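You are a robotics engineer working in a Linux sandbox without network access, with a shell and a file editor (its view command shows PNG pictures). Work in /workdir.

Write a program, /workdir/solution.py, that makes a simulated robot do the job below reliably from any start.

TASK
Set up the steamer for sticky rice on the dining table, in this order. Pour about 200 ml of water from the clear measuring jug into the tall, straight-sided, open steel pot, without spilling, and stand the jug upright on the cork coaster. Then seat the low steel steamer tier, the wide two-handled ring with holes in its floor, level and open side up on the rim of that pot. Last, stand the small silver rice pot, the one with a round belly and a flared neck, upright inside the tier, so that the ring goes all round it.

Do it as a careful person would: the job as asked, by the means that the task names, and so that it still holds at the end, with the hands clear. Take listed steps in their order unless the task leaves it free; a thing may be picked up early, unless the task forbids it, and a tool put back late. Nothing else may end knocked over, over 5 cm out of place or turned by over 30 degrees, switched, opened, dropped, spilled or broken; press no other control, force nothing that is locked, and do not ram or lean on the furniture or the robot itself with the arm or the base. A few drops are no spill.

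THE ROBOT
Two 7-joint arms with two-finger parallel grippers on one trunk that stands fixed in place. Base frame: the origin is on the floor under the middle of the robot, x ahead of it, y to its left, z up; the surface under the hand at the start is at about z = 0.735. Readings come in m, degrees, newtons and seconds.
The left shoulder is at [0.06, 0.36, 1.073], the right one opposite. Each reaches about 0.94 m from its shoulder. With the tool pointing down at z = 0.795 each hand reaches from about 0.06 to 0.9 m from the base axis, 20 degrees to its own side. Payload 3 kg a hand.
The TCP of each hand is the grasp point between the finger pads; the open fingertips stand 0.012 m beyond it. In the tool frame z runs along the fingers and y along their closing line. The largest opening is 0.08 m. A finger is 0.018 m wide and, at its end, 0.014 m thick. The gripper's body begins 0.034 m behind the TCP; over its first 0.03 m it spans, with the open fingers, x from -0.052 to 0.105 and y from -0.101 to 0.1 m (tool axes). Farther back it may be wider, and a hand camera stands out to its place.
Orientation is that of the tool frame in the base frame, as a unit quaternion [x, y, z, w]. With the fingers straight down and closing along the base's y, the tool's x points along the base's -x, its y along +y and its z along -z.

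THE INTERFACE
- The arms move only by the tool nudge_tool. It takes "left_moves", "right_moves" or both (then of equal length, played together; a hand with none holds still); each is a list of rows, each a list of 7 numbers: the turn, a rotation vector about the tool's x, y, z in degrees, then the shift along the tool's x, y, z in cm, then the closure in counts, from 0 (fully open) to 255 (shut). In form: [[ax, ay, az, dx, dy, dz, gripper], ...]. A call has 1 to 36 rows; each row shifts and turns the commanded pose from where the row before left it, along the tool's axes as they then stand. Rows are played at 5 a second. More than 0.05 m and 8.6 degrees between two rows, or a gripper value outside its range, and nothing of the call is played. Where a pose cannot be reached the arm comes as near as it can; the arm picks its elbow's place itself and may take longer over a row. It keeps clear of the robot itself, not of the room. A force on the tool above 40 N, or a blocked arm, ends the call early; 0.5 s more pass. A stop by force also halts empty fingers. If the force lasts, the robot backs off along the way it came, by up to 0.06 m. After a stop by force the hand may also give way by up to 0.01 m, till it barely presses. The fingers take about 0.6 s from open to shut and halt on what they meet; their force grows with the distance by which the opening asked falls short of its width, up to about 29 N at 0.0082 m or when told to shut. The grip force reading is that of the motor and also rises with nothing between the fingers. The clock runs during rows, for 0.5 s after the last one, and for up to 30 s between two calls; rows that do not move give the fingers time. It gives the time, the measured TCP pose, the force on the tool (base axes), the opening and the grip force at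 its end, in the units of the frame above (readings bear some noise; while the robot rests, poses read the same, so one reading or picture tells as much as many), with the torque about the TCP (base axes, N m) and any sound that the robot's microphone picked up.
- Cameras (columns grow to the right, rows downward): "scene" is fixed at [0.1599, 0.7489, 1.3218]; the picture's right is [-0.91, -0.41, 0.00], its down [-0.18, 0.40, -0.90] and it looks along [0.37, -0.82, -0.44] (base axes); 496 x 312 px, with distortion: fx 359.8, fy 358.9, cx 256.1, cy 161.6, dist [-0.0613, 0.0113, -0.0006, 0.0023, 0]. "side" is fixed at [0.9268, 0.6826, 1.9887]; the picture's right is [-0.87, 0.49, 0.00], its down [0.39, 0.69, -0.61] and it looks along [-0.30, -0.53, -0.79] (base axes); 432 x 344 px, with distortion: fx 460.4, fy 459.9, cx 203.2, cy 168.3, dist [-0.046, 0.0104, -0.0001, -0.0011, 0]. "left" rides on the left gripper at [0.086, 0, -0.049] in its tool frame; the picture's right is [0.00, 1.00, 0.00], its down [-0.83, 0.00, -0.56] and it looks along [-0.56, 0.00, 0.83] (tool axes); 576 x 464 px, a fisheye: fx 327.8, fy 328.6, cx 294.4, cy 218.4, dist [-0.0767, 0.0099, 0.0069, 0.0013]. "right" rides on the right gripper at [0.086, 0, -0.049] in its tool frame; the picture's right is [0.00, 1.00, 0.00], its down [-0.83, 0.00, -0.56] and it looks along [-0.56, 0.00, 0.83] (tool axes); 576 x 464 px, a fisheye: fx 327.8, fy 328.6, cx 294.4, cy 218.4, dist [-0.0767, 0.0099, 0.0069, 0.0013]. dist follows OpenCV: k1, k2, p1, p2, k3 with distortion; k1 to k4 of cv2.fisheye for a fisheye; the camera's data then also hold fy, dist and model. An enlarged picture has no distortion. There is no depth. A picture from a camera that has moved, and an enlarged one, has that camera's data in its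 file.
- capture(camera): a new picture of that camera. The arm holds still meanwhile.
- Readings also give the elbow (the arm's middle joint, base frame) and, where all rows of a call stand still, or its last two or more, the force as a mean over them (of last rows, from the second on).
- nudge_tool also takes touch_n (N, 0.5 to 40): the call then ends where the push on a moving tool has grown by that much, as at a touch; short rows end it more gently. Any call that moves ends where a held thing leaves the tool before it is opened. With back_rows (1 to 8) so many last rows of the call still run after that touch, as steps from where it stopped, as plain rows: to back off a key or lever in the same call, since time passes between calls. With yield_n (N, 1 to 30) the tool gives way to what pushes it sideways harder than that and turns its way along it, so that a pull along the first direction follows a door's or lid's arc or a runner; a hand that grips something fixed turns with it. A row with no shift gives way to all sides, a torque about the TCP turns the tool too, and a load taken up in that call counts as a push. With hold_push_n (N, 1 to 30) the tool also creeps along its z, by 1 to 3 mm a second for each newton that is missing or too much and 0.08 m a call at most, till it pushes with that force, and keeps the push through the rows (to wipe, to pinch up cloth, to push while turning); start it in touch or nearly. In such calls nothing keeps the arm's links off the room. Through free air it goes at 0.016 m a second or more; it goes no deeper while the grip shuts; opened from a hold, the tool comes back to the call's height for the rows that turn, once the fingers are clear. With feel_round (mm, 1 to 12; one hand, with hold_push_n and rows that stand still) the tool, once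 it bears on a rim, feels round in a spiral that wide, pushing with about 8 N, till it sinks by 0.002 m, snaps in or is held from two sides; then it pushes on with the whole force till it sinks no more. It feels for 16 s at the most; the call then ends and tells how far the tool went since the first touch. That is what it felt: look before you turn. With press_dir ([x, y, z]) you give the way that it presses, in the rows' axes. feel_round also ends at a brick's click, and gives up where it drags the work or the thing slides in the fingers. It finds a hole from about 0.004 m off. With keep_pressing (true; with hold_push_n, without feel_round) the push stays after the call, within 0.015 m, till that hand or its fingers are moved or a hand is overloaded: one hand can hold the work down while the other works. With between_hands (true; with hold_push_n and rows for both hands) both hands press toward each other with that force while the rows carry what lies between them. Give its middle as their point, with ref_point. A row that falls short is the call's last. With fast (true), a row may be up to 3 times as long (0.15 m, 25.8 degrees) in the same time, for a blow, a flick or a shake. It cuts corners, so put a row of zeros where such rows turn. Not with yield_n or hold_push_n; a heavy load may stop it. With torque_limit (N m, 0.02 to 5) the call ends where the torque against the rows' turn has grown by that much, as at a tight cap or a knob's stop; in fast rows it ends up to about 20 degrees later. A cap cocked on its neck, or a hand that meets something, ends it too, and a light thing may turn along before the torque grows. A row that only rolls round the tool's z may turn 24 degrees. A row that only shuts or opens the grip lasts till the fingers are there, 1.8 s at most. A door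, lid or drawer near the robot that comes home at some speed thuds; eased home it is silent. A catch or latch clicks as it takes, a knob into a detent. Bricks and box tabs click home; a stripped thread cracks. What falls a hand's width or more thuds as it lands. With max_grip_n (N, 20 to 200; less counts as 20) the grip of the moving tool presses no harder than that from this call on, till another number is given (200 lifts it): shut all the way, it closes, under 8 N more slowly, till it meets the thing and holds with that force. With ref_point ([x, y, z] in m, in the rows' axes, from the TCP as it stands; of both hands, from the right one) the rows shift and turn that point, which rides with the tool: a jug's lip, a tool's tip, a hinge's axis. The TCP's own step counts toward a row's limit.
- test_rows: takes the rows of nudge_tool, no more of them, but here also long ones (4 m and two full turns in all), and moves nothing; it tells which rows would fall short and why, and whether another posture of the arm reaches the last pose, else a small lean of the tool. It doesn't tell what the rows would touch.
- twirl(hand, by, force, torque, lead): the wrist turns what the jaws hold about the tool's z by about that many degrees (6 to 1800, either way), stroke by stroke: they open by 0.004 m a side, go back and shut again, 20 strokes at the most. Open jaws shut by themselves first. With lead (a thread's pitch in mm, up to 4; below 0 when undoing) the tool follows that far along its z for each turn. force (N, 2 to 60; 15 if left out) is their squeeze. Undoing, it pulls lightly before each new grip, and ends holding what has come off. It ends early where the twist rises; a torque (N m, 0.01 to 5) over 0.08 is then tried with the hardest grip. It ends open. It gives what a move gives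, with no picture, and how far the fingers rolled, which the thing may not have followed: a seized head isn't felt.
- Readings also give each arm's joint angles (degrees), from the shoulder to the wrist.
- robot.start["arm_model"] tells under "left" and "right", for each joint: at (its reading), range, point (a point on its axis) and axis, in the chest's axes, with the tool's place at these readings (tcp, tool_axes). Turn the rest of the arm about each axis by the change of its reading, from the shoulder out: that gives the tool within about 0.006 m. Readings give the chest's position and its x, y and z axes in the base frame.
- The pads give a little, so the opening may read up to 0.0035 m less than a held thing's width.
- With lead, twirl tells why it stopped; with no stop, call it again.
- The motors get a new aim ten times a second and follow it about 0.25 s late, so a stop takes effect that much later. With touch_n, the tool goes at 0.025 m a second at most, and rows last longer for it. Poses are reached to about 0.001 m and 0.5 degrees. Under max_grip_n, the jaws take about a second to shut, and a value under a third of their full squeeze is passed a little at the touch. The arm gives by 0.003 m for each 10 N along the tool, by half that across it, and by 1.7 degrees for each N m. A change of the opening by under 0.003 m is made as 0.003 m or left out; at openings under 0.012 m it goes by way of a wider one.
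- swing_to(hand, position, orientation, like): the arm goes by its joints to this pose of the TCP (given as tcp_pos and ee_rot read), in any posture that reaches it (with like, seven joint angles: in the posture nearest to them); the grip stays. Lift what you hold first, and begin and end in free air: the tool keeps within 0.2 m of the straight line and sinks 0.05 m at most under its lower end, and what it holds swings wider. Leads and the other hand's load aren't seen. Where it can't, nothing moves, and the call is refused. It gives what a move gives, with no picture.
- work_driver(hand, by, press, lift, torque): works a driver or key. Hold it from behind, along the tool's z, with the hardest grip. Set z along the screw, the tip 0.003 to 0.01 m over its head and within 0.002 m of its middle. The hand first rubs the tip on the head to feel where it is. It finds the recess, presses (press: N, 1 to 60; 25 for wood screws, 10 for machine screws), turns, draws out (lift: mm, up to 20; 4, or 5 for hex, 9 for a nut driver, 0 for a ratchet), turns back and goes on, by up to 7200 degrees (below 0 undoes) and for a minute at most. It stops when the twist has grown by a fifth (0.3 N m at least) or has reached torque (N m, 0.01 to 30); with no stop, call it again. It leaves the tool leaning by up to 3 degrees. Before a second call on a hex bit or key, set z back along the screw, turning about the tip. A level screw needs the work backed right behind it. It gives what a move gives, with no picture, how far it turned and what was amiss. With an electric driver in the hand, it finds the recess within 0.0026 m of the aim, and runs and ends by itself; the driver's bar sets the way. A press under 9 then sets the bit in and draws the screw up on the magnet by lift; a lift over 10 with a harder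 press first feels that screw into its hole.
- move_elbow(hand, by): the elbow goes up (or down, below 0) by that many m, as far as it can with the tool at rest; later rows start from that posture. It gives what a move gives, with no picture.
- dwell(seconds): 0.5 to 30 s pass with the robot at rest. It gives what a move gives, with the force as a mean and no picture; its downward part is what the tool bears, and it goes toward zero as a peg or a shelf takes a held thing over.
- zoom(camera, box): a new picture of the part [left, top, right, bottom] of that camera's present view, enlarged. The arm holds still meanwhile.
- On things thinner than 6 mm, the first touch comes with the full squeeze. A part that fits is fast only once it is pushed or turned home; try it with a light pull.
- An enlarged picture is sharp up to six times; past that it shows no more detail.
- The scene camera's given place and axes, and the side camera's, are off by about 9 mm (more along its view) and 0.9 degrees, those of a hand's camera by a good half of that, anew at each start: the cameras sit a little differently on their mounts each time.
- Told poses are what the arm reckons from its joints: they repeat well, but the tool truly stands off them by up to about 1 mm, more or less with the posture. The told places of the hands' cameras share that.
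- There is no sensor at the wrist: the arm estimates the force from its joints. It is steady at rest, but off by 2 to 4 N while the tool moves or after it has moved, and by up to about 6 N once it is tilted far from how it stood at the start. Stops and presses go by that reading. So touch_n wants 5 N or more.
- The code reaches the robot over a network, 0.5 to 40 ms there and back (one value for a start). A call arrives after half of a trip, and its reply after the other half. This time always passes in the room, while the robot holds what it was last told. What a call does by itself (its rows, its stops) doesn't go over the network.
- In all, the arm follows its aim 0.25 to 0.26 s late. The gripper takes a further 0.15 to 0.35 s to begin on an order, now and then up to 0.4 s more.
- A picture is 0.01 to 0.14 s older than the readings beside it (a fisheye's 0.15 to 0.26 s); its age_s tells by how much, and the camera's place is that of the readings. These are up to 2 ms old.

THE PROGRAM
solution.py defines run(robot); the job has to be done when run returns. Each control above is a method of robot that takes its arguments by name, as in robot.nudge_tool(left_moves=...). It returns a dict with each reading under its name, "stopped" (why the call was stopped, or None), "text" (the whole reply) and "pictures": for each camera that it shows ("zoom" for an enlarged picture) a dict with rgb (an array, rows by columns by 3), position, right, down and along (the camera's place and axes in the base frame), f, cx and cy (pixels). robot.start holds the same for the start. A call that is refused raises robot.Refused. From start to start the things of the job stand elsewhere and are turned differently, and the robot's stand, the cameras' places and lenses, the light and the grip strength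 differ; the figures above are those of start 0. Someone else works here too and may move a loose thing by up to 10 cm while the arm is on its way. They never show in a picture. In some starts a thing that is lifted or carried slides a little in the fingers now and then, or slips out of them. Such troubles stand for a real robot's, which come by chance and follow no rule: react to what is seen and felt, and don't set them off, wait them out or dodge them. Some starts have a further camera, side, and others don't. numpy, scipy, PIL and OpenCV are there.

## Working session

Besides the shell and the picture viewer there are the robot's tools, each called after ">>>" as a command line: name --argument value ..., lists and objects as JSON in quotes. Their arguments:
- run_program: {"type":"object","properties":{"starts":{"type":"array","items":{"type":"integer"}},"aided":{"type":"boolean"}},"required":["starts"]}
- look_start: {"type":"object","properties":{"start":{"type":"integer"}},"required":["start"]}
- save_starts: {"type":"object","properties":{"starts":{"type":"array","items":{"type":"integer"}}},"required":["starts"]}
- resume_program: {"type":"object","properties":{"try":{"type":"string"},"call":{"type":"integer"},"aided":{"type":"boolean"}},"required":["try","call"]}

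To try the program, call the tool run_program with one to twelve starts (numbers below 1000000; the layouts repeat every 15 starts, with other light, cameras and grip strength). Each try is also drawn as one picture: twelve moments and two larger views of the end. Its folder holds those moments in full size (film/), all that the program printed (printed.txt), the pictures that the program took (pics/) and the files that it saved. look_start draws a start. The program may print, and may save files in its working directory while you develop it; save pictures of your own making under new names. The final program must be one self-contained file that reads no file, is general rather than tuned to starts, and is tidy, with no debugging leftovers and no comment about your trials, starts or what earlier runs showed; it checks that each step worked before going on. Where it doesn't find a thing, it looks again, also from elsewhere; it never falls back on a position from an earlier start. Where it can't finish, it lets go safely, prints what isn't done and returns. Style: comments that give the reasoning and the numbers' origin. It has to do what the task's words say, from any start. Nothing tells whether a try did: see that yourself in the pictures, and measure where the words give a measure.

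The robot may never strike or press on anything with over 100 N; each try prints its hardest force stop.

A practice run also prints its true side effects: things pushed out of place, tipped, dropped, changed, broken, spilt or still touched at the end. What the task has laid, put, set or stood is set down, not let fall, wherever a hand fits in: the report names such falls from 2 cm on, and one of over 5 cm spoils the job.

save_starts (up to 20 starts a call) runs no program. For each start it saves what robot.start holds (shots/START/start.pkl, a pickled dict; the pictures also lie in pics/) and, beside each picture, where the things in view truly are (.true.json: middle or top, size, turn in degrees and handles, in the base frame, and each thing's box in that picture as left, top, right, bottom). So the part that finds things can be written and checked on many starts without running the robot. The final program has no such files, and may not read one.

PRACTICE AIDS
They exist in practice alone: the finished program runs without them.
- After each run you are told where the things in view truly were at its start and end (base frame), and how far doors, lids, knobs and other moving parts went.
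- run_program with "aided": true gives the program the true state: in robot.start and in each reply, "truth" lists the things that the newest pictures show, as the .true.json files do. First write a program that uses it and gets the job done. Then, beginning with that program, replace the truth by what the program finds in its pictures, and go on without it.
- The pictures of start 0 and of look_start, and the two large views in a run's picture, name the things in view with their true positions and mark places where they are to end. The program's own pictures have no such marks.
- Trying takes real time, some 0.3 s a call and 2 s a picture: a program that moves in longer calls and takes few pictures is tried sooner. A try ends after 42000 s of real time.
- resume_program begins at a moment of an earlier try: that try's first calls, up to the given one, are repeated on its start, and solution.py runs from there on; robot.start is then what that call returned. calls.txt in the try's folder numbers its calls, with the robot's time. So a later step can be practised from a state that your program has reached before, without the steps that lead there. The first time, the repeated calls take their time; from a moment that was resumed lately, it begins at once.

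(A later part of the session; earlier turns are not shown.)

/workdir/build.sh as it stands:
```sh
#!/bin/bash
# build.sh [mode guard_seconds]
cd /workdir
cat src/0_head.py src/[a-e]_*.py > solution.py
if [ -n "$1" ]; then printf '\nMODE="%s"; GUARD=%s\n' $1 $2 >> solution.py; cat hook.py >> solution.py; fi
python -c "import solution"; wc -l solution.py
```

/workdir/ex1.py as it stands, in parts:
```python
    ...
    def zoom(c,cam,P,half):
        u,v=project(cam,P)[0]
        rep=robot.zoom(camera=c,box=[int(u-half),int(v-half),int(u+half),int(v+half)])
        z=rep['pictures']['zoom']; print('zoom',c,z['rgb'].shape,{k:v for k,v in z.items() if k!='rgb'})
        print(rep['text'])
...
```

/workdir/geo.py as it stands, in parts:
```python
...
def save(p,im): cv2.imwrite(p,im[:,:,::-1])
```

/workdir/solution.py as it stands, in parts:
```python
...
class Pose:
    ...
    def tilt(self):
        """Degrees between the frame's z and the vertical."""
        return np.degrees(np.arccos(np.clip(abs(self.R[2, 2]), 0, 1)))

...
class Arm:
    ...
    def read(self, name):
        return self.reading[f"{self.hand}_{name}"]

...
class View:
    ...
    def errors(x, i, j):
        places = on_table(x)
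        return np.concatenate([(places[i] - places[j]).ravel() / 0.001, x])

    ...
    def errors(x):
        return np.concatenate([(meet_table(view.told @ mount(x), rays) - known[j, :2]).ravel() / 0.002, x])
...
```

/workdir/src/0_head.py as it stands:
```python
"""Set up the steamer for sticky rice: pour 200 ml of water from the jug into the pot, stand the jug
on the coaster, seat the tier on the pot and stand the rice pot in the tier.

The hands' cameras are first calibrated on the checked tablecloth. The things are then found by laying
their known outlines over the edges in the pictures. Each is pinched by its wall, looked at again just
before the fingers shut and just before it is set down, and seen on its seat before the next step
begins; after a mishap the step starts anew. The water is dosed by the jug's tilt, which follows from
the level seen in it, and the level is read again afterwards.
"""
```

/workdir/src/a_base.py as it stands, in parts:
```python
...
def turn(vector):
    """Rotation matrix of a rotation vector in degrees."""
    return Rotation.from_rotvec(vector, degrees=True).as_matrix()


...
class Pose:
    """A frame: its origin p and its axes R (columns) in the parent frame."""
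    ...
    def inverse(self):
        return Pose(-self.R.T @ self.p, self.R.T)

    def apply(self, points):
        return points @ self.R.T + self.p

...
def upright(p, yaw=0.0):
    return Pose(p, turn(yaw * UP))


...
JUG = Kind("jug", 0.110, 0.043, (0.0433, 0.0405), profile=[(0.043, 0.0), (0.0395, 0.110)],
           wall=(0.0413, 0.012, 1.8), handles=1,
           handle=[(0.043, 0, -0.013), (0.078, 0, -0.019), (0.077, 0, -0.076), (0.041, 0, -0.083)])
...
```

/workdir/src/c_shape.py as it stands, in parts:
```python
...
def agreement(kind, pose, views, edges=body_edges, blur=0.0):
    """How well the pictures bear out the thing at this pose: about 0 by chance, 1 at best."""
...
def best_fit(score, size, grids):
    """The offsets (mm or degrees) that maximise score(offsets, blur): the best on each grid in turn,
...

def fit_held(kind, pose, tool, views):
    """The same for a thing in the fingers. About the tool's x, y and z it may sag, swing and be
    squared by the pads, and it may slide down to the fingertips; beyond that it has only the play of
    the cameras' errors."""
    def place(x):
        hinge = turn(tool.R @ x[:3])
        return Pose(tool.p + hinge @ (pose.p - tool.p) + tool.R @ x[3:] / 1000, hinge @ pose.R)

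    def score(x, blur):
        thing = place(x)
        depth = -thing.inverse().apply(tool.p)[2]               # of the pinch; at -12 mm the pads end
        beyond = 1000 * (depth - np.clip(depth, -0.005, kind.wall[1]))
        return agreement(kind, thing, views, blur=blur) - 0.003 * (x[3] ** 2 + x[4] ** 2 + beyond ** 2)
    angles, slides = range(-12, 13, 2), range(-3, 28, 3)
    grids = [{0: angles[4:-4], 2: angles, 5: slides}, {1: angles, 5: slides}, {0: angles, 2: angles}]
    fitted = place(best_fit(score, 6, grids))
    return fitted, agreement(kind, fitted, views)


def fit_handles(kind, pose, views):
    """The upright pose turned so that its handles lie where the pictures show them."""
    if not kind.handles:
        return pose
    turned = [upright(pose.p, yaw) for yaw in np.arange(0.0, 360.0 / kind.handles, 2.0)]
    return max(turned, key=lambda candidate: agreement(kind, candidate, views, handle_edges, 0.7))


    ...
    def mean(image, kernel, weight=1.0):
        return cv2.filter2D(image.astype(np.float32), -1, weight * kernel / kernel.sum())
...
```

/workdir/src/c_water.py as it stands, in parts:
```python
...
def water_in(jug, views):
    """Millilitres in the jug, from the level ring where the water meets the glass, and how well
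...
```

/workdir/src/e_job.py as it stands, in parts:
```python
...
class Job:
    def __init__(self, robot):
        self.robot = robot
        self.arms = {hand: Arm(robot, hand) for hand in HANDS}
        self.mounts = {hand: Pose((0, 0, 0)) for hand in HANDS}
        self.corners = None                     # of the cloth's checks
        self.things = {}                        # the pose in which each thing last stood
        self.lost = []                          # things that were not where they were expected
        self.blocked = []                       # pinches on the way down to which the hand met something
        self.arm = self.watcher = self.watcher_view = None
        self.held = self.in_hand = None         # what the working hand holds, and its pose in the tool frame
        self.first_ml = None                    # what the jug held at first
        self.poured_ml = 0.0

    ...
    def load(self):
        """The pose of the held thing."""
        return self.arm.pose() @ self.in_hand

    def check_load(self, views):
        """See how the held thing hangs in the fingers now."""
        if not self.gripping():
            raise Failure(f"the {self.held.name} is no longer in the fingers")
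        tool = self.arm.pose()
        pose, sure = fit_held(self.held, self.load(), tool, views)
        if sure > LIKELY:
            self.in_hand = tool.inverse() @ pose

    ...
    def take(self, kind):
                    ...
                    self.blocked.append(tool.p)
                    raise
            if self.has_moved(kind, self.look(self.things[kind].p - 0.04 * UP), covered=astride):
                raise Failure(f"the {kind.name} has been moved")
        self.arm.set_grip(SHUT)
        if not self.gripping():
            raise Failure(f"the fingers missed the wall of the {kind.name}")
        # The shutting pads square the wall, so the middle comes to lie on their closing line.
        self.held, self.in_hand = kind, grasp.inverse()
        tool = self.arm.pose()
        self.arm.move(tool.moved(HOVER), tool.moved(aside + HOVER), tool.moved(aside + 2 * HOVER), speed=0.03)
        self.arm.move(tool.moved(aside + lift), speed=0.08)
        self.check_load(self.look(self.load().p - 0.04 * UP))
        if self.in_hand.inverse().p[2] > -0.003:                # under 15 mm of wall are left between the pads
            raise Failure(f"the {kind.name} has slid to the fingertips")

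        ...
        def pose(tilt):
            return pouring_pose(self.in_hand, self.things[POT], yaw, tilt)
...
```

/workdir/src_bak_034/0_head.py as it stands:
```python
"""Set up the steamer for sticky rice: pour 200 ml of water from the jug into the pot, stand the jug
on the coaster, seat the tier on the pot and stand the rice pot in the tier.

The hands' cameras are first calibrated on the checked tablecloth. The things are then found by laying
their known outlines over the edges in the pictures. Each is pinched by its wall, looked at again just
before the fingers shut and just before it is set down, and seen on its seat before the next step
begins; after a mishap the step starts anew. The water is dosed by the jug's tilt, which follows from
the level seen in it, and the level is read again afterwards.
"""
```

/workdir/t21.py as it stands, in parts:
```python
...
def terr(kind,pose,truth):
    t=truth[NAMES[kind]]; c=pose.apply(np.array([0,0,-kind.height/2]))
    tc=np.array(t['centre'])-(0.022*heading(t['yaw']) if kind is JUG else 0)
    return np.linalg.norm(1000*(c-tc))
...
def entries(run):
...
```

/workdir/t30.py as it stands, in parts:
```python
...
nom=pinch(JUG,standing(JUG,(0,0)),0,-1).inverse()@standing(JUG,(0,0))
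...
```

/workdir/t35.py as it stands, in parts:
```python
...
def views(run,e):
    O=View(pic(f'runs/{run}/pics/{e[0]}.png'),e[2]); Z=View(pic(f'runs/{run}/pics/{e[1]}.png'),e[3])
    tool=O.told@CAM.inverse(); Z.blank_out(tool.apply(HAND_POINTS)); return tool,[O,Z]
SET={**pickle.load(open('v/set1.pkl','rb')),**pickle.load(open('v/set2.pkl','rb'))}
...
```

```bash
cd /workdir && cat > t37.py <<'E'
from t35 import *
def fit3(kind,pose,tool,views,w,opt):
    def place(x):
        hinge = turn(tool.R @ x[:3])
        return Pose(tool.p + hinge @ (pose.p - tool.p) + tool.R @ x[3:] / 1000, hinge @ pose.R)
    def score(x, blur):
        thing = place(x)
        depth = -thing.inverse().apply(tool.p)[2]
        beyond = 1000 * (depth - np.clip(depth, -0.005, kind.wall[1]))
        return agreement(kind, thing, views, blur=blur) - 0.003 * (x[3] ** 2 + x[4] ** 2 + beyond ** 2)-min(0.1,w*(x[0]**2+x[1]**2))
    angles, slides = range(-12, 13, 2), range(-3, 28, 3)
    grids = [{0: angles[4:-4], 2: angles, 5: slides}, {1: angles, 5: slides}, {0: angles, 2: angles}]
    p=place(opt(score, 6, grids)); return p,agreement(kind,p,views)
for run in list(SET)[int(sys.argv[1])::2]:
    seq=[views(run,e) for e in SET[run] if e[0]!='193_left'][:9]
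    for name in sys.argv[2].split(','):
        rng=np.random.default_rng(2); ih=n0=nom@upright((0,0,0),rng.uniform(0,360)); out=[]
        for tool,vs in seq:
            if name=='base': p,a=fit_held(JUG,tool@ih,tool,vs)
            else: p,a=fit3(JUG,tool@n0,tool,vs,0.005,hop if name=='hop' else base)
            ih=tool.inverse()@p
            out.append('%.2f %+.0f%+.0f d%2.0f %3.0f/%.2f'%(a,*np.degrees(np.arcsin(-ih.R[:2,2])),-1000*ih.inverse().p[2],*water_in(p,vs)))
        print(run[-3:],'%-5s'%name,' | '.join(out).replace('0.','.'),flush=True)
E
python t37.py 0 base,prior,hop > v/a.txt & python t37.py 1 base,prior,hop > v/b.txt; wait; cat v/a.txt v/b.txt | sort -s -k1,1
```

```text
100 base  .35 -0+2 d13 234/.31 | .34 -0+2 d13 233/.32 | .34 -0+2 d13  31/.40 | .38 -2+1 d12  21/.33 | .30 -2+0 d12  21/.18
100 prior .43 -0+2 d13 241/.37 | .33 -0+2 d12 234/.32 | .38 +0+1 d12  40/.44 | .41 +0+1 d12  41/.39 | .37 +0+2 d12  45/.26
100 hop   .43 -0+2 d13 241/.37 | .37 +0+2 d11 240/.37 | .39 +0+2 d12  43/.44 | .42 -0+2 d12  44/.43 | .39 -0+2 d13  45/.27
101 base  .51 +1+3 d12 269/.39 | .50 +0+3 d12 269/.39 | .47 +0+3 d12  72/.38 | .55 +0+2 d13  70/.44 | .57 +0+2 d12  72/.47
101 prior .50 +1+3 d12 270/.39 | .50 +0+3 d12 261/.38 | .48 +0+2 d12  71/.38 | .55 +0+2 d12  78/.44 | .56 +1+2 d12  74/.46
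101 hop   .52 +0+2 d12 270/.37 | .50 +0+3 d12 261/.38 | .48 +0+2 d12  71/.38 | .55 +0+2 d13  70/.44 | .58 +0+2 d12  67/.43
102 base  .42 +1+1 d13 240/.33 | .45 +0+1 d13 242/.34 | .46 +1+1 d13  44/.45 | .47 +0+2 d14  50/.39 | .48 -1+3 d15  44/.39
102 prior .44 +0+2 d13 242/.34 | .44 +0+1 d13 242/.34 | .47 +1+1 d13  44/.44 | .52 +1+1 d15  48/.38 | .49 -1+3 d15  45/.40
102 hop   .45 +0+1 d13 244/.33 | .45 +0+1 d13 244/.34 | .47 +1+1 d13  44/.44 | .52 +1+1 d15  48/.38 | .50 -1+3 d15  44/.39
103 base  .49 +0+3 d12 250/.44 | .51 +0+2 d12 250/.44 | .49 +0+2 d12  51/.41 | .52 +0+2 d12  51/.37 | .57 +0+2 d13  65/.47
103 prior .50 +0+3 d12 250/.44 | .51 +0+2 d12 250/.44 | .44 +0+2 d12  54/.40 | .51 -0+1 d12  55/.40 | .55 +0+2 d12  52/.45
103 hop   .50 +0+3 d12 250/.44 | .52 +0+2 d12 250/.45 | .49 +0+2 d12  51/.41 | .51 -0+1 d12  54/.40 | .58 -1+1 d12  67/.49
104 base  .47 -3+4 d 2 263/.51 | .44 -1+4 d 2  46/.37 | .54 -2+2 d-1  59/.38 | .63 +0+2 d-1  73/.51
104 prior .44 -1+3 d-0 269/.47 | .45 +0+3 d 1  53/.44 | .53 -0+2 d-2  64/.37 | .63 +0+2 d-1  73/.51
104 hop   .45 -0+2 d 1 275/.46 | .46 +0+2 d 1  53/.44 | .53 -0+2 d-1  62/.38 | .65 +0+2 d-1  72/.50
105 base  .47 +1+2 d11 240/.43 | .47 +1+2 d11 240/.41 | .45 -1+3 d13  30/.48 | .50 -3+1 d11  41/.45 | .49 -4+2 d14  38/.35
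105 prior .47 +1+2 d11 240/.43 | .47 +1+2 d11 240/.41 | .44 -1+3 d13  28/.46 | .43 -1+2 d10  49/.40 | .42 -2+2 d11  40/.41
105 hop   .47 +1+2 d11 240/.43 | .47 +1+2 d11 240/.41 | .47 -2+2 d12  26/.46 | .45 -1+1 d10  39/.40 | .48 -2+2 d12  54/.36
106 base  .51 -1+1 d12 254/.48 | .51 -2+1 d12 253/.47 | .49 -2+2 d13  41/.47 | .52 -0+3 d13  52/.44 | .61 -0+2 d12  60/.51
106 prior .52 +0+2 d13 272/.57 | .52 +0+3 d12 269/.53 | .52 +0+2 d13  60/.52 | .54 -0+2 d12  55/.46 | .60 -0+2 d12  61/.51
106 hop   .52 +0+2 d13 272/.57 | .53 +1+3 d11 269/.53 | .53 -0+2 d13  61/.52 | .54 -0+2 d12  58/.49 | .60 -0+2 d12  60/.51
107 base  .54 +0+2 d12 247/.46 | .53 +0+2 d12 246/.46 | .54 -0+2 d13  34/.52 | .61 -0+2 d13  35/.47 | .63 -0+2 d13  45/.51
107 prior .53 +0+2 d13 246/.46 | .53 +0+2 d12 246/.46 | .50 -1+1 d10  36/.52 | .61 -0+2 d12  35/.47 | .63 -0+2 d13  45/.51
107 hop   .54 +0+2 d13 246/.46 | .53 +0+2 d12 246/.46 | .50 +1+1 d11  38/.53 | .61 -0+2 d12  35/.47 | .64 -0+2 d13  44/.52
108 base  .55 -1+1 d13 276/.40 | .55 -1+1 d13 275/.39 | .55 -1+1 d12  81/.38 | .52 -2+1 d12  87/.48 | .58 -2+1 d12  67/.33
108 prior .55 -1+1 d13 276/.40 | .55 -1+1 d13 276/.38 | .55 -1+2 d12  84/.42 | .52 -2+1 d12  87/.48 | .58 -2+1 d12  67/.32
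108 hop   .55 -1+1 d13 276/.40 | .56 -1+1 d13 275/.37 | .55 -1+2 d12  84/.42 | .52 -2+1 d12  87/.48 | .58 -2+1 d12  67/.32
109 base  .45 +0+3 d13 305/.39 | .49 -2+3 d13 300/.37 | .47 +1+3 d12  99/.43 | .46 -0+1 d12  98/.38 | .36 +0+2 d13  99/.29
109 prior .47 +0+2 d14 301/.36 | .45 +0+2 d13 301/.36 | .47 +0+3 d13  95/.42 | .46 -0+1 d12  98/.38 | .41 -0+2 d14 106/.33
109 hop   .48 -0+2 d14 300/.32 | .49 -0+2 d14 300/.31 | .47 +0+3 d13  95/.42 | .46 -0+1 d12  98/.39 | .42 -0+2 d14 105/.35
110 base  .46 +0+1 d12 273/.34 | .47 +0+1 d12 274/.33 | .45 +0+1 d12  72/.39 | .50 +0+1 d12  72/.44 | .52 +1+2 d12  81/.37
110 prior .46 +0+1 d12 274/.33 | .47 +0+1 d12 275/.33 | .45 +0+1 d12  68/.38 | .53 +1+2 d13  75/.39 | .55 +1+2 d13  81/.43
110 hop   .46 +0+1 d12 275/.33 | .47 +0+1 d12 275/.33 | .45 +0+1 d12  68/.38 | .53 +1+2 d13  76/.39 | .56 +0+2 d14  78/.46
111 base  .40 -2-0 d11 235/.23 | .45 -2-1 d12 232/.24 | .44 -4+0 d10  21/.29 | .40 -3+1 d10  29/.40 | .32 -4+2 d 9  24/.21 | .41 -2+0 d11  29/.34 | .40 -3+0 d11  26/.31 | .36 -3-1 d11  21/.22 | .32 +0+3 d12  57/.27
111 prior .39 -0+1 d11 248/.26 | .43 +0+1 d 9 246/.19 | .40 -0+1 d 6  41/.35 | .40 -1+2 d 9  41/.44 | .32 -0+3 d10  52/.28 | .41 -0+2 d11  43/.41 | .40 -0+2 d11  44/.40 | .40 -0+2 d11  44/.38 | .32 -1+1 d13  33/.19
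111 hop   .39 -0+1 d12 248/.28 | .43 +0+1 d 9 246/.19 | .41 -2+2 d 7  45/.35 | .41 -1+2 d 7  45/.42 | .37 -1+3 d10  59/.35 | .41 -0+2 d11  43/.41 | .40 -0+2 d11  44/.40 | .40 -0+2 d11  44/.38 | .35 -1+2 d13  52/.31
112 base  .46 +0+3 d11 287/.37 | .46 +0+3 d11 289/.36 | .45 +0+3 d 8 100/.46 | .39 -0+3 d 8 102/.39 | .37 -1+2 d11 101/.26
112 prior .47 +1+3 d11 286/.41 | .46 +1+3 d11 288/.40 | .44 +1+3 d 9  99/.46 | .40 +0+2 d 7 100/.39 | .36 -1+2 d11 100/.25
112 hop   .47 +1+3 d11 286/.41 | .46 +1+3 d11 288/.40 | .45 +1+2 d 9  96/.47 | .40 +0+2 d 7 100/.40 | .36 -0+2 d11 102/.28
113 base  .49 -0+2 d13 279/.41 | .51 -1+2 d13 279/.43 | .49 -0+2 d12  77/.50 | .46 -0+2 d13  83/.36 | .34 -0+2 d13  84/.32
113 prior .50 -0+2 d12 279/.42 | .52 -0+2 d13 280/.44 | .50 -0+2 d12  78/.49 | .45 -0+2 d13  83/.36 | .32 -0+2 d12  84/.30
113 hop   .50 -0+2 d12 279/.42 | .52 -0+2 d13 280/.44 | .50 -0+2 d12  78/.49 | .46 -0+2 d13  83/.37 | .32 +0+2 d12  86/.30
114 base  .49 +0+3 d12 261/.54 | .51 +1+3 d12 260/.53 | .46 -2+3 d11  61/.53 | .57 -3+2 d10  60/.44 | .57 -2+2 d 9  58/.44
114 prior .46 -1+2 d11 259/.47 | .46 -1+2 d11 257/.49 | .47 -2+2 d10  61/.53 | .56 -2+1 d10  59/.42 | .55 -1+2 d 9  57/.43
114 hop   .50 +1+3 d12 260/.54 | .48 +1+3 d11 260/.54 | .47 -2+2 d10  61/.53 | .57 -2+2 d10  59/.42 | .55 -1+2 d 9  57/.43
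115 base  .36 +1+2 d13 234/.28 | .37 +1+2 d13 240/.28 | .37 -1-2 d10  91/.24 | .36 -1-2 d11  91/.20 | .38 -1-2 d10  88/.24 | .38 -1+0 d11  25/.36 | .36 +0+2 d12  41/.24
115 prior .40 -0+2 d12 239/.30 | .39 -0+2 d12 241/.30 | .38 -0+2 d12  40/.39 | .40 +0+2 d12  43/.38 | .38 -0+1 d12  23/.36 | .40 -1+1 d10  30/.37 | .36 +0+2 d12  40/.24
115 hop   .40 -0+2 d12 239/.30 | .39 -0+2 d12 241/.30 | .40 -0+2 d13  44/.39 | .41 -0+2 d12  41/.38 | .39 +0+2 d12  37/.40 | .40 -1+1 d10  30/.37 | .36 +0+2 d12  40/.24
116 base  .54 -0+2 d12 252/.45 | .54 -1+2 d12 249/.44 | .50 -1+2 d11  57/.45 | .56 -1+2 d12  55/.45 | .62 -1+1 d10  50/.45
116 prior .54 -1+2 d12 249/.44 | .54 -0+2 d12 250/.44 | .50 -1+2 d11  57/.45 | .57 -1+2 d12  58/.44 | .61 -1+1 d10  54/.44
116 hop   .54 -0+2 d12 252/.45 | .54 -0+2 d12 252/.44 | .50 -1+2 d11  57/.45 | .57 -1+2 d12  57/.44 | .61 -1+1 d10  54/.44
117 base  .53 +0+2 d12 256/.45 | .52 +0+3 d12 256/.45 | .50 -1+2 d10  59/.39 | .51 -1+2 d10  57/.45 | .55 -2+2 d11  62/.42
117 prior .53 +0+2 d12 255/.45 | .50 +0+3 d12 255/.45 | .51 -1+2 d 9  65/.44 | .51 -1+2 d10  57/.44 | .53 -2+2 d10  64/.41
117 hop   .53 +0+2 d12 255/.45 | .51 +0+3 d12 255/.46 | .53 -1+2 d 9  62/.40 | .51 -1+2 d10  58/.44 | .54 -2+2 d11  62/.43
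118 base  .51 +0+2 d13 257/.42 | .51 +0+2 d13 257/.43 | .50 +0+2 d13  66/.37 | .55 -0+1 d13  63/.41 | .61 +1+2 d12  73/.48
118 prior .52 -0+2 d12 260/.43 | .52 -0+2 d12 260/.42 | .52 -0+2 d12  65/.36 | .54 -0+1 d13  65/.41 | .61 +1+2 d11  73/.48
118 hop   .52 +0+1 d12 260/.42 | .52 -0+2 d12 260/.42 | .52 -0+2 d12  65/.36 | .55 -0+1 d13  64/.41 | .61 +1+2 d11  72/.48
119 base  .48 -1+1 d 9 272/.35 | .49 -1+1 d 8 272/.33 | .52 -3+1 d 9  52/.47 | .48 -3+1 d 8  58/.50 | .49 -5+2 d10  50/.27
119 prior .49 -0+2 d 9 278/.34 | .48 +0+2 d 9 276/.34 | .46 -1+2 d 7  67/.55 | .45 -1+2 d 8  62/.45 | .41 -1+2 d 8  70/.36
119 hop   .49 -0+2 d 9 278/.34 | .49 -0+2 d 9 276/.34 | .49 -1+2 d 8  62/.50 | .47 -1+2 d 9  63/.46 | .45 -2+2 d 8  79/.37
120 base  .44 +1+2 d15 282/.35 | .45 +2+2 d14 283/.33 | .50 -0+2 d16  83/.36 | .51 -1+1 d15  76/.41 | .44 +1+3 d12  89/.33
120 prior .46 +0+3 d14 288/.30 | .45 +1+2 d14 285/.33 | .53 -0+2 d16  81/.36 | .49 -1+1 d14  78/.40 | .42 +1+2 d13  88/.34
120 hop   .52 -1+2 d16 292/.25 | .46 +1+2 d14 286/.32 | .54 -0+2 d16  81/.37 | .50 -1+1 d14  76/.40 | .43 +1+3 d13  89/.34
```

```bash
cd /workdir && python - <<'E'
p='src/c_shape.py'; s=open(p).read()
a=s.index('def fit_held'); b=s.index('def fit_handles')
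s=s[:a]+'''def fit_held(kind, pose, tool, views):
    """The same for a thing in the fingers, from the pose in which it was pinched. About the tool's x, y
    and z it may sag, swing and be squared by the pads, and it may slide down to the fingertips; beyond
    that it has only the play of the cameras' errors."""
    def place(x):
        hinge = turn(tool.R @ x[:3])
        return Pose(tool.p + hinge @ (pose.p - tool.p) + tool.R @ x[3:] / 1000, hinge @ pose.R)

    def score(x, blur):
        thing = place(x)
        depth = -thing.inverse().apply(tool.p)[2]               # of the pinch; at -12 mm the pads end
        beyond = 1000 * (depth - np.clip(depth, -0.005, kind.wall[1]))
        # The pads keep the light jug straight to about a degree, and its water's edge can pass for
        # its foot, so a tilt counts only where the pictures clearly show it.
        doubt = min(0.1, 0.005 * (x[0] ** 2 + x[1] ** 2)) if kind is JUG else 0.0
        return agreement(kind, thing, views, blur=blur) - 0.003 * (x[3] ** 2 + x[4] ** 2 + beyond ** 2) - doubt
    angles, slides = range(-12, 13, 2), range(-3, round(1000 * kind.wall[1]) + 7, 3)
    grids = [{0: angles[4:-4], 2: angles, 5: slides}, {1: angles, 5: slides}, {0: angles, 2: angles}]
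    fitted = place(best_fit(score, 6, grids))
    return fitted, agreement(kind, fitted, views)


'''+s[b:]
open(p,'w').write(s)
p='src/e_job.py'; s=open(p).read()
for old,new in (('''        self.first_ml = None  ''','''        self.as_taken = None                    # that pose when the fingers shut
        self.first_ml = None  '''),
 ('fit_held(self.held, self.load(), tool, views)','fit_held(self.held, tool @ self.as_taken, tool, views)'),
 ('''        self.held, self.in_hand = kind, grasp.inverse()
''','''        self.held = kind
        self.in_hand = self.as_taken = grasp.inverse()
''')):
    assert s.count(old)==1; s=s.replace(old,new)
open(p,'w').write(s)
E
./build.sh; awk 'length>115' solution.py
cat > t38.py <<'E'
from t21 import *
res={}
for run in sys.argv[1:]:
    taken=None; last=None
    for i,e,V in entries(run):
        if e['tag']!='held': continue
        k=KINDS[e['kind']]; st=Pose(*e['start']); tool=Pose(*e['tool']); ih=tool.inverse()@st; t0=time.time()
        if last is None or np.linalg.norm(ih.p-last.p)>1e-6: taken=ih
        last=tool.inverse()@Pose(*e['pose'])
        p,a=fit_held(k,tool@taken,tool,V); tt=e['truth'][NAMES[k]].get('tilt') or 0
        old=terr(k,Pose(*e['pose']),e['truth']); new=terr(k,p,e['truth'])
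        res.setdefault(k.name,[]).append([old,new,abs(Pose(*e['pose']).tilt()-tt),abs(p.tilt()-tt),e['a'],a,time.time()-t0])
        if new>6 or old>6 or a<0.26 or -last.inverse().p[2]<k.wall[1]-0.009: print(run,i,k.name,np.round(res[k.name][-1],2).tolist(),'depth %.0f'%(-1000*last.inverse().p[2]),flush=True)
for k,r in sorted(res.items()): r=np.array(r); print(k,len(r),'mean',np.round(r.mean(0),2).tolist(),'max',np.round(r.max(0),2).tolist())
E
(timeout 500 python t38.py 033_start81 033_start82 033_start85 029_start90 029_start80 029_start83 030_start87 030_start95 > v/a.txt 2>&1 &  timeout 500 python t38.py 033_start92 030_start91 030_start98 030_start99 029_start93 029_start94 031_start86 031_start88 > v/b.txt 2>&1; wait); cat v/a.txt v/b.txt
cat > t39.py <<'E'
from t35 import *
for run in sys.argv[1:]:
    run=[r for r in SET if r.endswith(run)][0]; seq=[views(run,e) for e in SET[run]][:5]; rng=np.random.default_rng(5)
    for k in range(5):
        n0=nom@upright((0,0,0),rng.uniform(0,360)); out=[]
        for tool,vs in seq:
            p,a=fit_held(JUG,tool@n0,tool,vs); ih=tool.inverse()@p
            out.append('%.2f %+.0f%+.0f d%2.0f %3.0f/%.2f'%(a,*np.degrees(np.arcsin(-ih.R[:2,2])),-1000*ih.inverse().p[2],*water_in(p,vs)))
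        print(run[-3:],' | '.join(out).replace('0.','.'),flush=True)
E
python t39.py 115 100 > v/a.txt & python t39.py 111 104 > v/b.txt; wait; cat v/a.txt v/b.txt
```

```text
1209 solution.py
033_start85 32 tier [4.16, 4.28, 0.49, 0.44, 0.59, 0.61, 1.0] depth 18
029_start90 12 jug [6.1, 5.11, 0.07, 1.12, 0.48, 0.46, 1.16] depth -2
029_start90 35 tier [6.95, 1.97, 0.5, 0.29, 0.5, 0.55, 1.09] depth 20
029_start90 42 rice pot [1.54, 1.49, 0.77, 0.76, 0.52, 0.52, 2.5] depth 14
029_start80 44 tier [7.06, 1.01, 0.19, 0.46, 0.5, 0.56, 1.2] depth 21
029_start80 45 tier [7.4, 7.32, 0.69, 0.59, 0.5, 0.5, 1.14] depth 21
029_start80 47 tier [7.16, 7.44, 0.87, 0.82, 0.51, 0.51, 1.21] depth 21
029_start83 37 rice pot [1.01, 0.95, 0.39, 0.44, 0.43, 0.43, 2.58] depth 16
029_start83 38 rice pot [2.1, 2.03, 0.7, 0.36, 0.39, 0.39, 2.44] depth 16
jug 33 mean [3.3, 3.12, 0.76, 0.55, 0.47, 0.47, 1.19] max [6.1, 5.78, 3.35, 1.17, 0.61, 0.62, 1.28]
rice pot 26 mean [1.34, 1.32, 0.4, 0.39, 0.44, 0.44, 2.44] max [2.13, 2.12, 1.01, 0.92, 0.52, 0.52, 2.58]
tier 30 mean [3.15, 3.02, 0.42, 0.54, 0.52, 0.53, 1.11] max [7.4, 7.44, 0.87, 1.13, 0.59, 0.61, 1.3]
029_start94 31 tier [7.42, 2.77, 1.59, 0.64, 0.48, 0.54, 1.15] depth 23
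jug 32 mean [2.72, 2.89, 0.85, 0.7, 0.5, 0.5, 1.22] max [4.93, 5.34, 2.0, 1.69, 0.63, 0.63, 1.36]
rice pot 26 mean [1.73, 1.79, 0.55, 0.58, 0.46, 0.46, 2.43] max [2.38, 2.34, 1.31, 1.15, 0.56, 0.55, 2.64]
tier 24 mean [2.86, 2.4, 0.38, 0.42, 0.55, 0.54, 1.11] max [7.42, 4.93, 1.59, 1.23, 0.62, 0.6, 1.2]
115 .39 -0+2 d13 237/.30 | .40 -0+2 d13 240/.31 | .40 -0+2 d13  43/.39 | .41 -0+2 d12  40/.38 | .41 -0+2 d12  36/.40
115 .39 -1+2 d13 236/.30 | .40 +0+2 d12 241/.29 | .40 -0+2 d13  43/.39 | .43 -0+2 d13  38/.38 | .41 -0+2 d13  35/.39
115 .39 -0+2 d13 237/.30 | .40 -0+2 d12 240/.30 | .41 -0+2 d13  43/.39 | .40 +0+2 d12  38/.38 | .41 -0+2 d13  35/.40
115 .39 +0+1 d11 235/.27 | .41 -0+2 d13 239/.32 | .41 -0+2 d13  44/.39 | .43 -0+2 d13  39/.38 | .40 -0+2 d13  35/.39
115 .37 +1+2 d12 232/.27 | .40 -0+2 d13 240/.31 | .40 -0+2 d13  43/.39 | .42 -0+2 d13  38/.38 | .41 -0+2 d13  35/.39
100 .37 +1+3 d13 237/.35 | .34 -0+2 d12 233/.32 | .38 -0+2 d13  43/.47 | .42 -0+2 d13  46/.44 | .39 -0+2 d13  43/.27
100 .40 +0+2 d12 240/.35 | .41 -0+2 d13 241/.39 | .39 +0+2 d12  44/.43 | .42 -0+2 d13  46/.44 | .38 +0+2 d13  45/.26
100 .40 -0+2 d13 239/.36 | .37 -0+2 d12 241/.37 | .38 +0+2 d12  43/.43 | .41 +0+1 d12  40/.39 | .38 -0+2 d13  44/.27
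100 .38 +0+3 d13 239/.36 | .36 +0+1 d12 241/.37 | .40 -0+2 d13  43/.46 | .44 -0+2 d13  45/.47 | .38 +0+2 d12  46/.26
100 .43 -0+2 d13 240/.37 | .42 -0+2 d13 241/.39 | .34 -0+2 d12  32/.40 | .42 -0+2 d12  47/.43 | .32 -0+1 d11  41/.22
111 .39 -0+1 d11 248/.27 | .41 -0+2 d11 250/.27 | .40 -0+1 d 6  41/.36 | .41 -1+2 d 8  46/.43 | .38 -1+3 d10  59/.35
111 .39 -0+1 d11 248/.26 | .41 -0+2 d11 250/.27 | .42 -1+1 d10  23/.35 | .41 -1+2 d 7  45/.42 | .32 -0+3 d10  52/.28
111 .39 -0+1 d12 249/.27 | .41 -0+1 d11 249/.28 | .39 -0+1 d 5  41/.36 | .40 -1+2 d 8  46/.43 | .32 +0+3 d10  52/.28
111 .39 -0+1 d11 247/.26 | .41 -0+2 d11 250/.27 | .42 -2+1 d10  23/.35 | .41 -1+2 d 7  45/.42 | .32 -0+3 d10  52/.29
111 .39 -0+1 d11 248/.26 | .40 -1+2 d12 244/.27 | .42 -1+1 d10  25/.36 | .40 -1+2 d 9  40/.44 | .32 -0+3 d10  52/.29
104 .41 +0+3 d 1 264/.47 | .45 -0+3 d 1  52/.43 | .53 -0+2 d-2  63/.37 | .63 +0+2 d-1  73/.50
104 .45 -0+2 d 1 274/.46 | .46 -0+2 d 1  51/.43 | .53 -0+2 d-2  64/.37 | .62 +0+2 d-1  73/.51
104 .44 -1+3 d 0 276/.47 | .45 -0+3 d 1  50/.42 | .53 -0+2 d-2  64/.37 | .65 +0+2 d-1  73/.51
104 .45 -1+2 d 1 275/.46 | .45 -0+2 d 2  48/.42 | .48 -0+2 d-1  61/.38 | .64 +0+2 d-1  72/.49
104 .43 -0+2 d 0 276/.48 | .45 +0+3 d 1  53/.43 | .53 -0+2 d-2  63/.37 | .65 +0+2 d-1  73/.51
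```

```bash
cd /workdir && ./build.sh && cp solution.py solution_v4.py && rm -rf src_bak_035 && cp -r src src_bak_035 && diff solution_v3.py solution.py; grep -n -i "open(\|pickle\|truth\|trial\|debug\|start [0-9]\|earlier run" solution.py; python - <<'E'
import ast,re
s=open('/workdir/solution.py').read(); t=ast.parse(s)
names=[n.name for n in ast.walk(t) if isinstance(n,(ast.FunctionDef,ast.ClassDef))]+[x.id for n in t.body if isinstance(n,ast.Assign) for g in n.targets for x in ast.walk(g) if isinstance(x,ast.Name)]
print('unused:',[n for n in names if len(re.findall(r'\b'+n+r'\b',s))<2])
E
```

```text
1209 solution.py
568,570c568,570
<     """The same for a thing in the fingers. About the tool's x, y and z it may sag, swing and be
<     squared by the pads, and it may slide down to the fingertips; beyond that it has only the play of
<     the cameras' errors."""
---
>     """The same for a thing in the fingers, from the pose in which it was pinched. About the tool's x, y
>     and z it may sag, swing and be squared by the pads, and it may slide down to the fingertips; beyond
>     that it has only the play of the cameras' errors."""
579,580c579,583
<         return agreement(kind, thing, views, blur=blur) - 0.003 * (x[3] ** 2 + x[4] ** 2 + beyond ** 2)
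<     angles, slides = range(-12, 13, 2), range(-3, 28, 3)
---
>         # The pads keep the light jug straight to about a degree, and its water's edge can pass for
>         # its foot, so a tilt counts only where the pictures clearly show it.
>         doubt = min(0.1, 0.005 * (x[0] ** 2 + x[1] ** 2)) if kind is JUG else 0.0
>         return agreement(kind, thing, views, blur=blur) - 0.003 * (x[3] ** 2 + x[4] ** 2 + beyond ** 2) - doubt
>     angles, slides = range(-12, 13, 2), range(-3, round(1000 * kind.wall[1]) + 7, 3)
808a812
>         self.as_taken = None                    # that pose when the fingers shut
928c932
<         pose, sure = fit_held(self.held, self.load(), tool, views)
---
>         pose, sure = fit_held(self.held, tool @ self.as_taken, tool, views)
999c1003,1004
<         self.held, self.in_hand = kind, grasp.inverse()
---
>         self.held = kind
>         self.in_hand = self.as_taken = grasp.inverse()
unused: ['run', '__matmul__']
```

>>> run_program --starts '[121,122,123,124,125,126]'

```text
start 121: the program ran to its end; ended at 301 s after 188 calls; force stops 0; side effects: none; picture: runs/035_start121/film.png
truly, at the start (base frame, m): measuring jug middle [0.527, 0.082, 0.79], turned 95.0 degrees; steamer pot middle [0.74, 0.13, 0.83], turned 90.0 degrees; cork coaster middle [0.395, 0.114, 0.738], turned -3.0 degrees; steamer tier middle [0.516, -0.241, 0.774], turned 8.0 degrees; sticky rice pot middle [0.504, 0.284, 0.806], turned -112.0 degrees
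truly, at the end (base frame, m): measuring jug middle [0.401, 0.134, 0.796], turned 72.0 degrees; steamer pot middle [0.74, 0.13, 0.83], turned 90.0 degrees; cork coaster middle [0.395, 0.114, 0.738], turned -3.0 degrees; steamer tier middle [0.739, 0.131, 0.964], turned 34.0 degrees; sticky rice pot middle [0.739, 0.132, 1.001], turned -111.0 degrees
Starting the step anew: the rice pot has been moved.
The steamer is set up, with about 205 of the jug's 294 ml in the pot.

start 122: the program ran to its end; ended at 315 s after 191 calls; force stops 0; side effects: none; picture: runs/035_start122/film.png
truly, at the start (base frame, m): measuring jug middle [0.5, 0.09, 0.79], turned 90.0 degrees; steamer pot middle [0.717, 0.199, 0.83], turned -95.0 degrees; cork coaster middle [0.46, 0.19, 0.738], turned 90.0 degrees; steamer tier middle [0.427, -0.199, 0.774], turned 73.0 degrees; sticky rice pot middle [0.489, 0.333, 0.806], turned 177.0 degrees
truly, at the end (base frame, m): measuring jug middle [0.457, 0.172, 0.796], turned -101.0 degrees; steamer pot middle [0.717, 0.199, 0.83], turned -95.0 degrees; cork coaster middle [0.46, 0.19, 0.738], turned 90.0 degrees; steamer tier middle [0.714, 0.2, 0.964], turned 130.0 degrees; sticky rice pot middle [0.715, 0.201, 1.001], turned 173.0 degrees
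Starting the step anew: the right arm did not get there (stopped in row 5 (right hand): the held thing left the tool; the commanded pose is now the measured one).
The steamer is set up, with about 195 of the jug's 254 ml in the pot.

start 123: the program ran to its end; ended at 285 s after 176 calls; force stops 0; side effects: none; picture: runs/035_start123/film.png
truly, at the start (base frame, m): measuring jug middle [0.454, -0.035, 0.79], turned -15.0 degrees; steamer pot middle [0.74, 0.08, 0.83], turned 90.0 degrees; cork coaster middle [0.46, 0.09, 0.738], turned 90.0 degrees; steamer tier middle [0.56, -0.27, 0.774], turned 90.0 degrees; sticky rice pot middle [0.479, 0.227, 0.806], turned 100.0 degrees
truly, at the end (base frame, m): measuring jug middle [0.465, 0.07, 0.796], turned -81.0 degrees; steamer pot middle [0.74, 0.08, 0.83], turned 90.0 degrees; cork coaster middle [0.46, 0.09, 0.738], turned 90.0 degrees; steamer tier middle [0.739, 0.082, 0.964], turned 89.0 degrees; sticky rice pot middle [0.739, 0.082, 1.001], turned 102.0 degrees
The steamer is set up, with about 203 of the jug's 286 ml in the pot.

start 124: the program ran to its end; ended at 289 s after 170 calls; force stops 0; side effects: none; picture: runs/035_start124/film.png
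truly, at the start (base frame, m): measuring jug middle [0.5, -0.01, 0.79], turned 90.0 degrees; steamer pot middle [0.74, 0.08, 0.83], turned 90.0 degrees; cork coaster middle [0.46, 0.09, 0.738], turned 90.0 degrees; steamer tier middle [0.572, -0.235, 0.774], turned 176.0 degrees; sticky rice pot middle [0.54, 0.21, 0.806], turned 90.0 degrees
truly, at the end (base frame, m): measuring jug middle [0.478, 0.09, 0.796], turned -9.0 degrees; steamer pot middle [0.74, 0.08, 0.83], turned 90.0 degrees; cork coaster middle [0.46, 0.09, 0.738], turned 90.0 degrees; steamer tier middle [0.736, 0.082, 0.964], turned 172.0 degrees; sticky rice pot middle [0.735, 0.083, 1.001], turned 86.0 degrees
The steamer is set up, with about 199 of the jug's 268 ml in the pot.

start 125: the program ran to its end; ended at 360 s after 228 calls; force stops 0; side effects: none; picture: runs/035_start125/film.png
truly, at the start (base frame, m): measuring jug middle [0.418, -0.07, 0.79], turned -134.0 degrees; steamer pot middle [0.74, 0.08, 0.83], turned 90.0 degrees; cork coaster middle [0.46, 0.09, 0.738], turned 90.0 degrees; steamer tier middle [0.431, -0.404, 0.774], turned 99.0 degrees; sticky rice pot middle [0.509, 0.247, 0.806], turned 108.0 degrees
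truly, at the end (base frame, m): measuring jug middle [0.441, 0.084, 0.796], turned -166.0 degrees; steamer pot middle [0.74, 0.08, 0.83], turned 90.0 degrees; cork coaster middle [0.46, 0.09, 0.738], turned 90.0 degrees; steamer tier middle [0.739, 0.082, 0.964], turned -129.0 degrees; sticky rice pot middle [0.738, 0.082, 1.001], turned 112.0 degrees
Starting the step anew: the jug has slid to the fingertips.
Starting the step anew: the right arm did not get there (stopped in row 11 (right hand): the held thing left the tool; the commanded pose is now the measured one).
The steamer is set up, with about 208 of the jug's 293 ml in the pot.

start 126: the program ran to its end; ended at 346 s after 211 calls; force stops 0; side effects: spilled 13 ml or g; something was spilt; picture: runs/035_start126/film.png
truly, at the start (base frame, m): measuring jug middle [0.449, -0.047, 0.79], turned 143.0 degrees; steamer pot middle [0.74, 0.08, 0.83], turned 90.0 degrees; cork coaster middle [0.46, 0.09, 0.738], turned 90.0 degrees; steamer tier middle [0.441, -0.335, 0.774], turned -107.0 degrees; sticky rice pot middle [0.599, 0.339, 0.806], turned 68.0 degrees
truly, at the end (base frame, m): measuring jug middle [0.443, 0.101, 0.796], turned 146.0 degrees; steamer pot middle [0.74, 0.08, 0.83], turned 90.0 degrees; cork coaster middle [0.46, 0.09, 0.738], turned 90.0 degrees; steamer tier middle [0.739, 0.081, 0.964], turned -65.0 degrees; sticky rice pot middle [0.739, 0.083, 1.001], turned 73.0 degrees
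Starting the step anew: the left arm did not get there (stopped in row 9 (left hand): the held thing left the tool; the commanded pose is now the measured one).
Starting the step anew: the rice pot has been moved.
The steamer is set up, with about 198 of the jug's 246 ml in the pot.
```

```bash
cd /workdir; cmp solution.py solution_v4.py && echo same; sed -n 40,58p runs/035_start126/calls.txt | awk '{printf "%s:%s:%s  ",$1,$2,$4}'; echo; ls runs/035_start126/pics | grep -v json | sed -n 13,36p | tr '\n' ' '; echo; python - <<'E'
from PIL import Image
import glob
m=Image.new('RGB',(1920,1280))
for i,s in enumerate((121,122,123,124,125,126)): m.paste(Image.open(f'runs/035_start{s}/film.png').crop((0,600,640,1000)),(640*(i%3),400*(i//3)))
z=sorted(glob.glob('runs/035_start126/pics/*zoom.png')); pick=[z[0],z[1],z[4],z[5]]; print(pick)
for i,f in enumerate(pick): m.paste(Image.open(f).resize((480,480)),(480*i,800))
m.save('v/m.png')
m=Image.new('RGB',(1920,800))
for i,s in enumerate((116,117,118,119,120)): m.paste(Image.open(f'runs/034_start{s}/film.png').crop((0,600,640,1000)),(640*(i%3),400*(i//3)))
m.save('v/m2.png')
E
for s in 122 125; do ls runs/035_start$s/pics | grep -v json | grep -v zoom | sed 's/.png//' | tr '\n' ' '; echo; done
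```

```text
same
40:88.8:capture  41:88.8:zoom  42:92.1:nudge_tool  43:93.1:dwell  44:93.1:capture  45:93.1:zoom  46:95.0:nudge_tool  47:96.9:nudge_tool  48:99.1:nudge_tool  49:100.8:nudge_tool  50:103.1:nudge_tool  51:109.5:nudge_tool  52:110.8:nudge_tool  53:111.8:dwell  54:111.8:capture  55:115.8:nudge_tool  56:116.8:dwell  57:116.8:capture  58:116.8:zoom  
040_right.png 044_left.png 045_zoom.png 046_zoom.png 051_left.png 052_zoom.png 056_left.png 057_zoom.png 068_right.png 072_left.png 073_zoom.png 074_zoom.png 079_left.png 080_zoom.png 083_left.png 084_zoom.png 091_left.png 092_zoom.png 095_left.png 096_zoom.png 102_left.png 103_zoom.png 114_left.png 115_zoom.png 
['runs/035_start126/pics/045_zoom.png', 'runs/035_start126/pics/046_zoom.png', 'runs/035_start126/pics/073_zoom.png', 'runs/035_start126/pics/074_zoom.png']
000_left 000_right 000_scene 000_side 006_left 010_left 014_left 018_left 023_right 027_right 031_right 035_right 040_right 044_left 051_left 055_left 063_left 068_left 075_left 088_left 094_left 099_left 108_left 114_left 117_right 124_right 128_right 140_left 143_right 149_right 154_right 161_right 165_right 169_right 178_right 184_right 187_left 192_left 197_left 203_left 208_left 212_left 221_left 
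000_left 000_right 000_scene 000_side 006_left 010_left 014_left 018_left 023_right 027_right 031_right 035_right 040_right 044_left 051_left 055_left 063_left 076_right 079_left 086_left 090_left 097_left 102_left 109_left 121_left 127_right 129_left 133_left 143_left 148_left 152_right 158_right 162_right 173_left 177_right 183_right 187_right 194_right 200_left 202_right 206_right 215_right 220_right 223_left 229_left 233_left 239_left 245_right 247_left 251_left 260_left 
```

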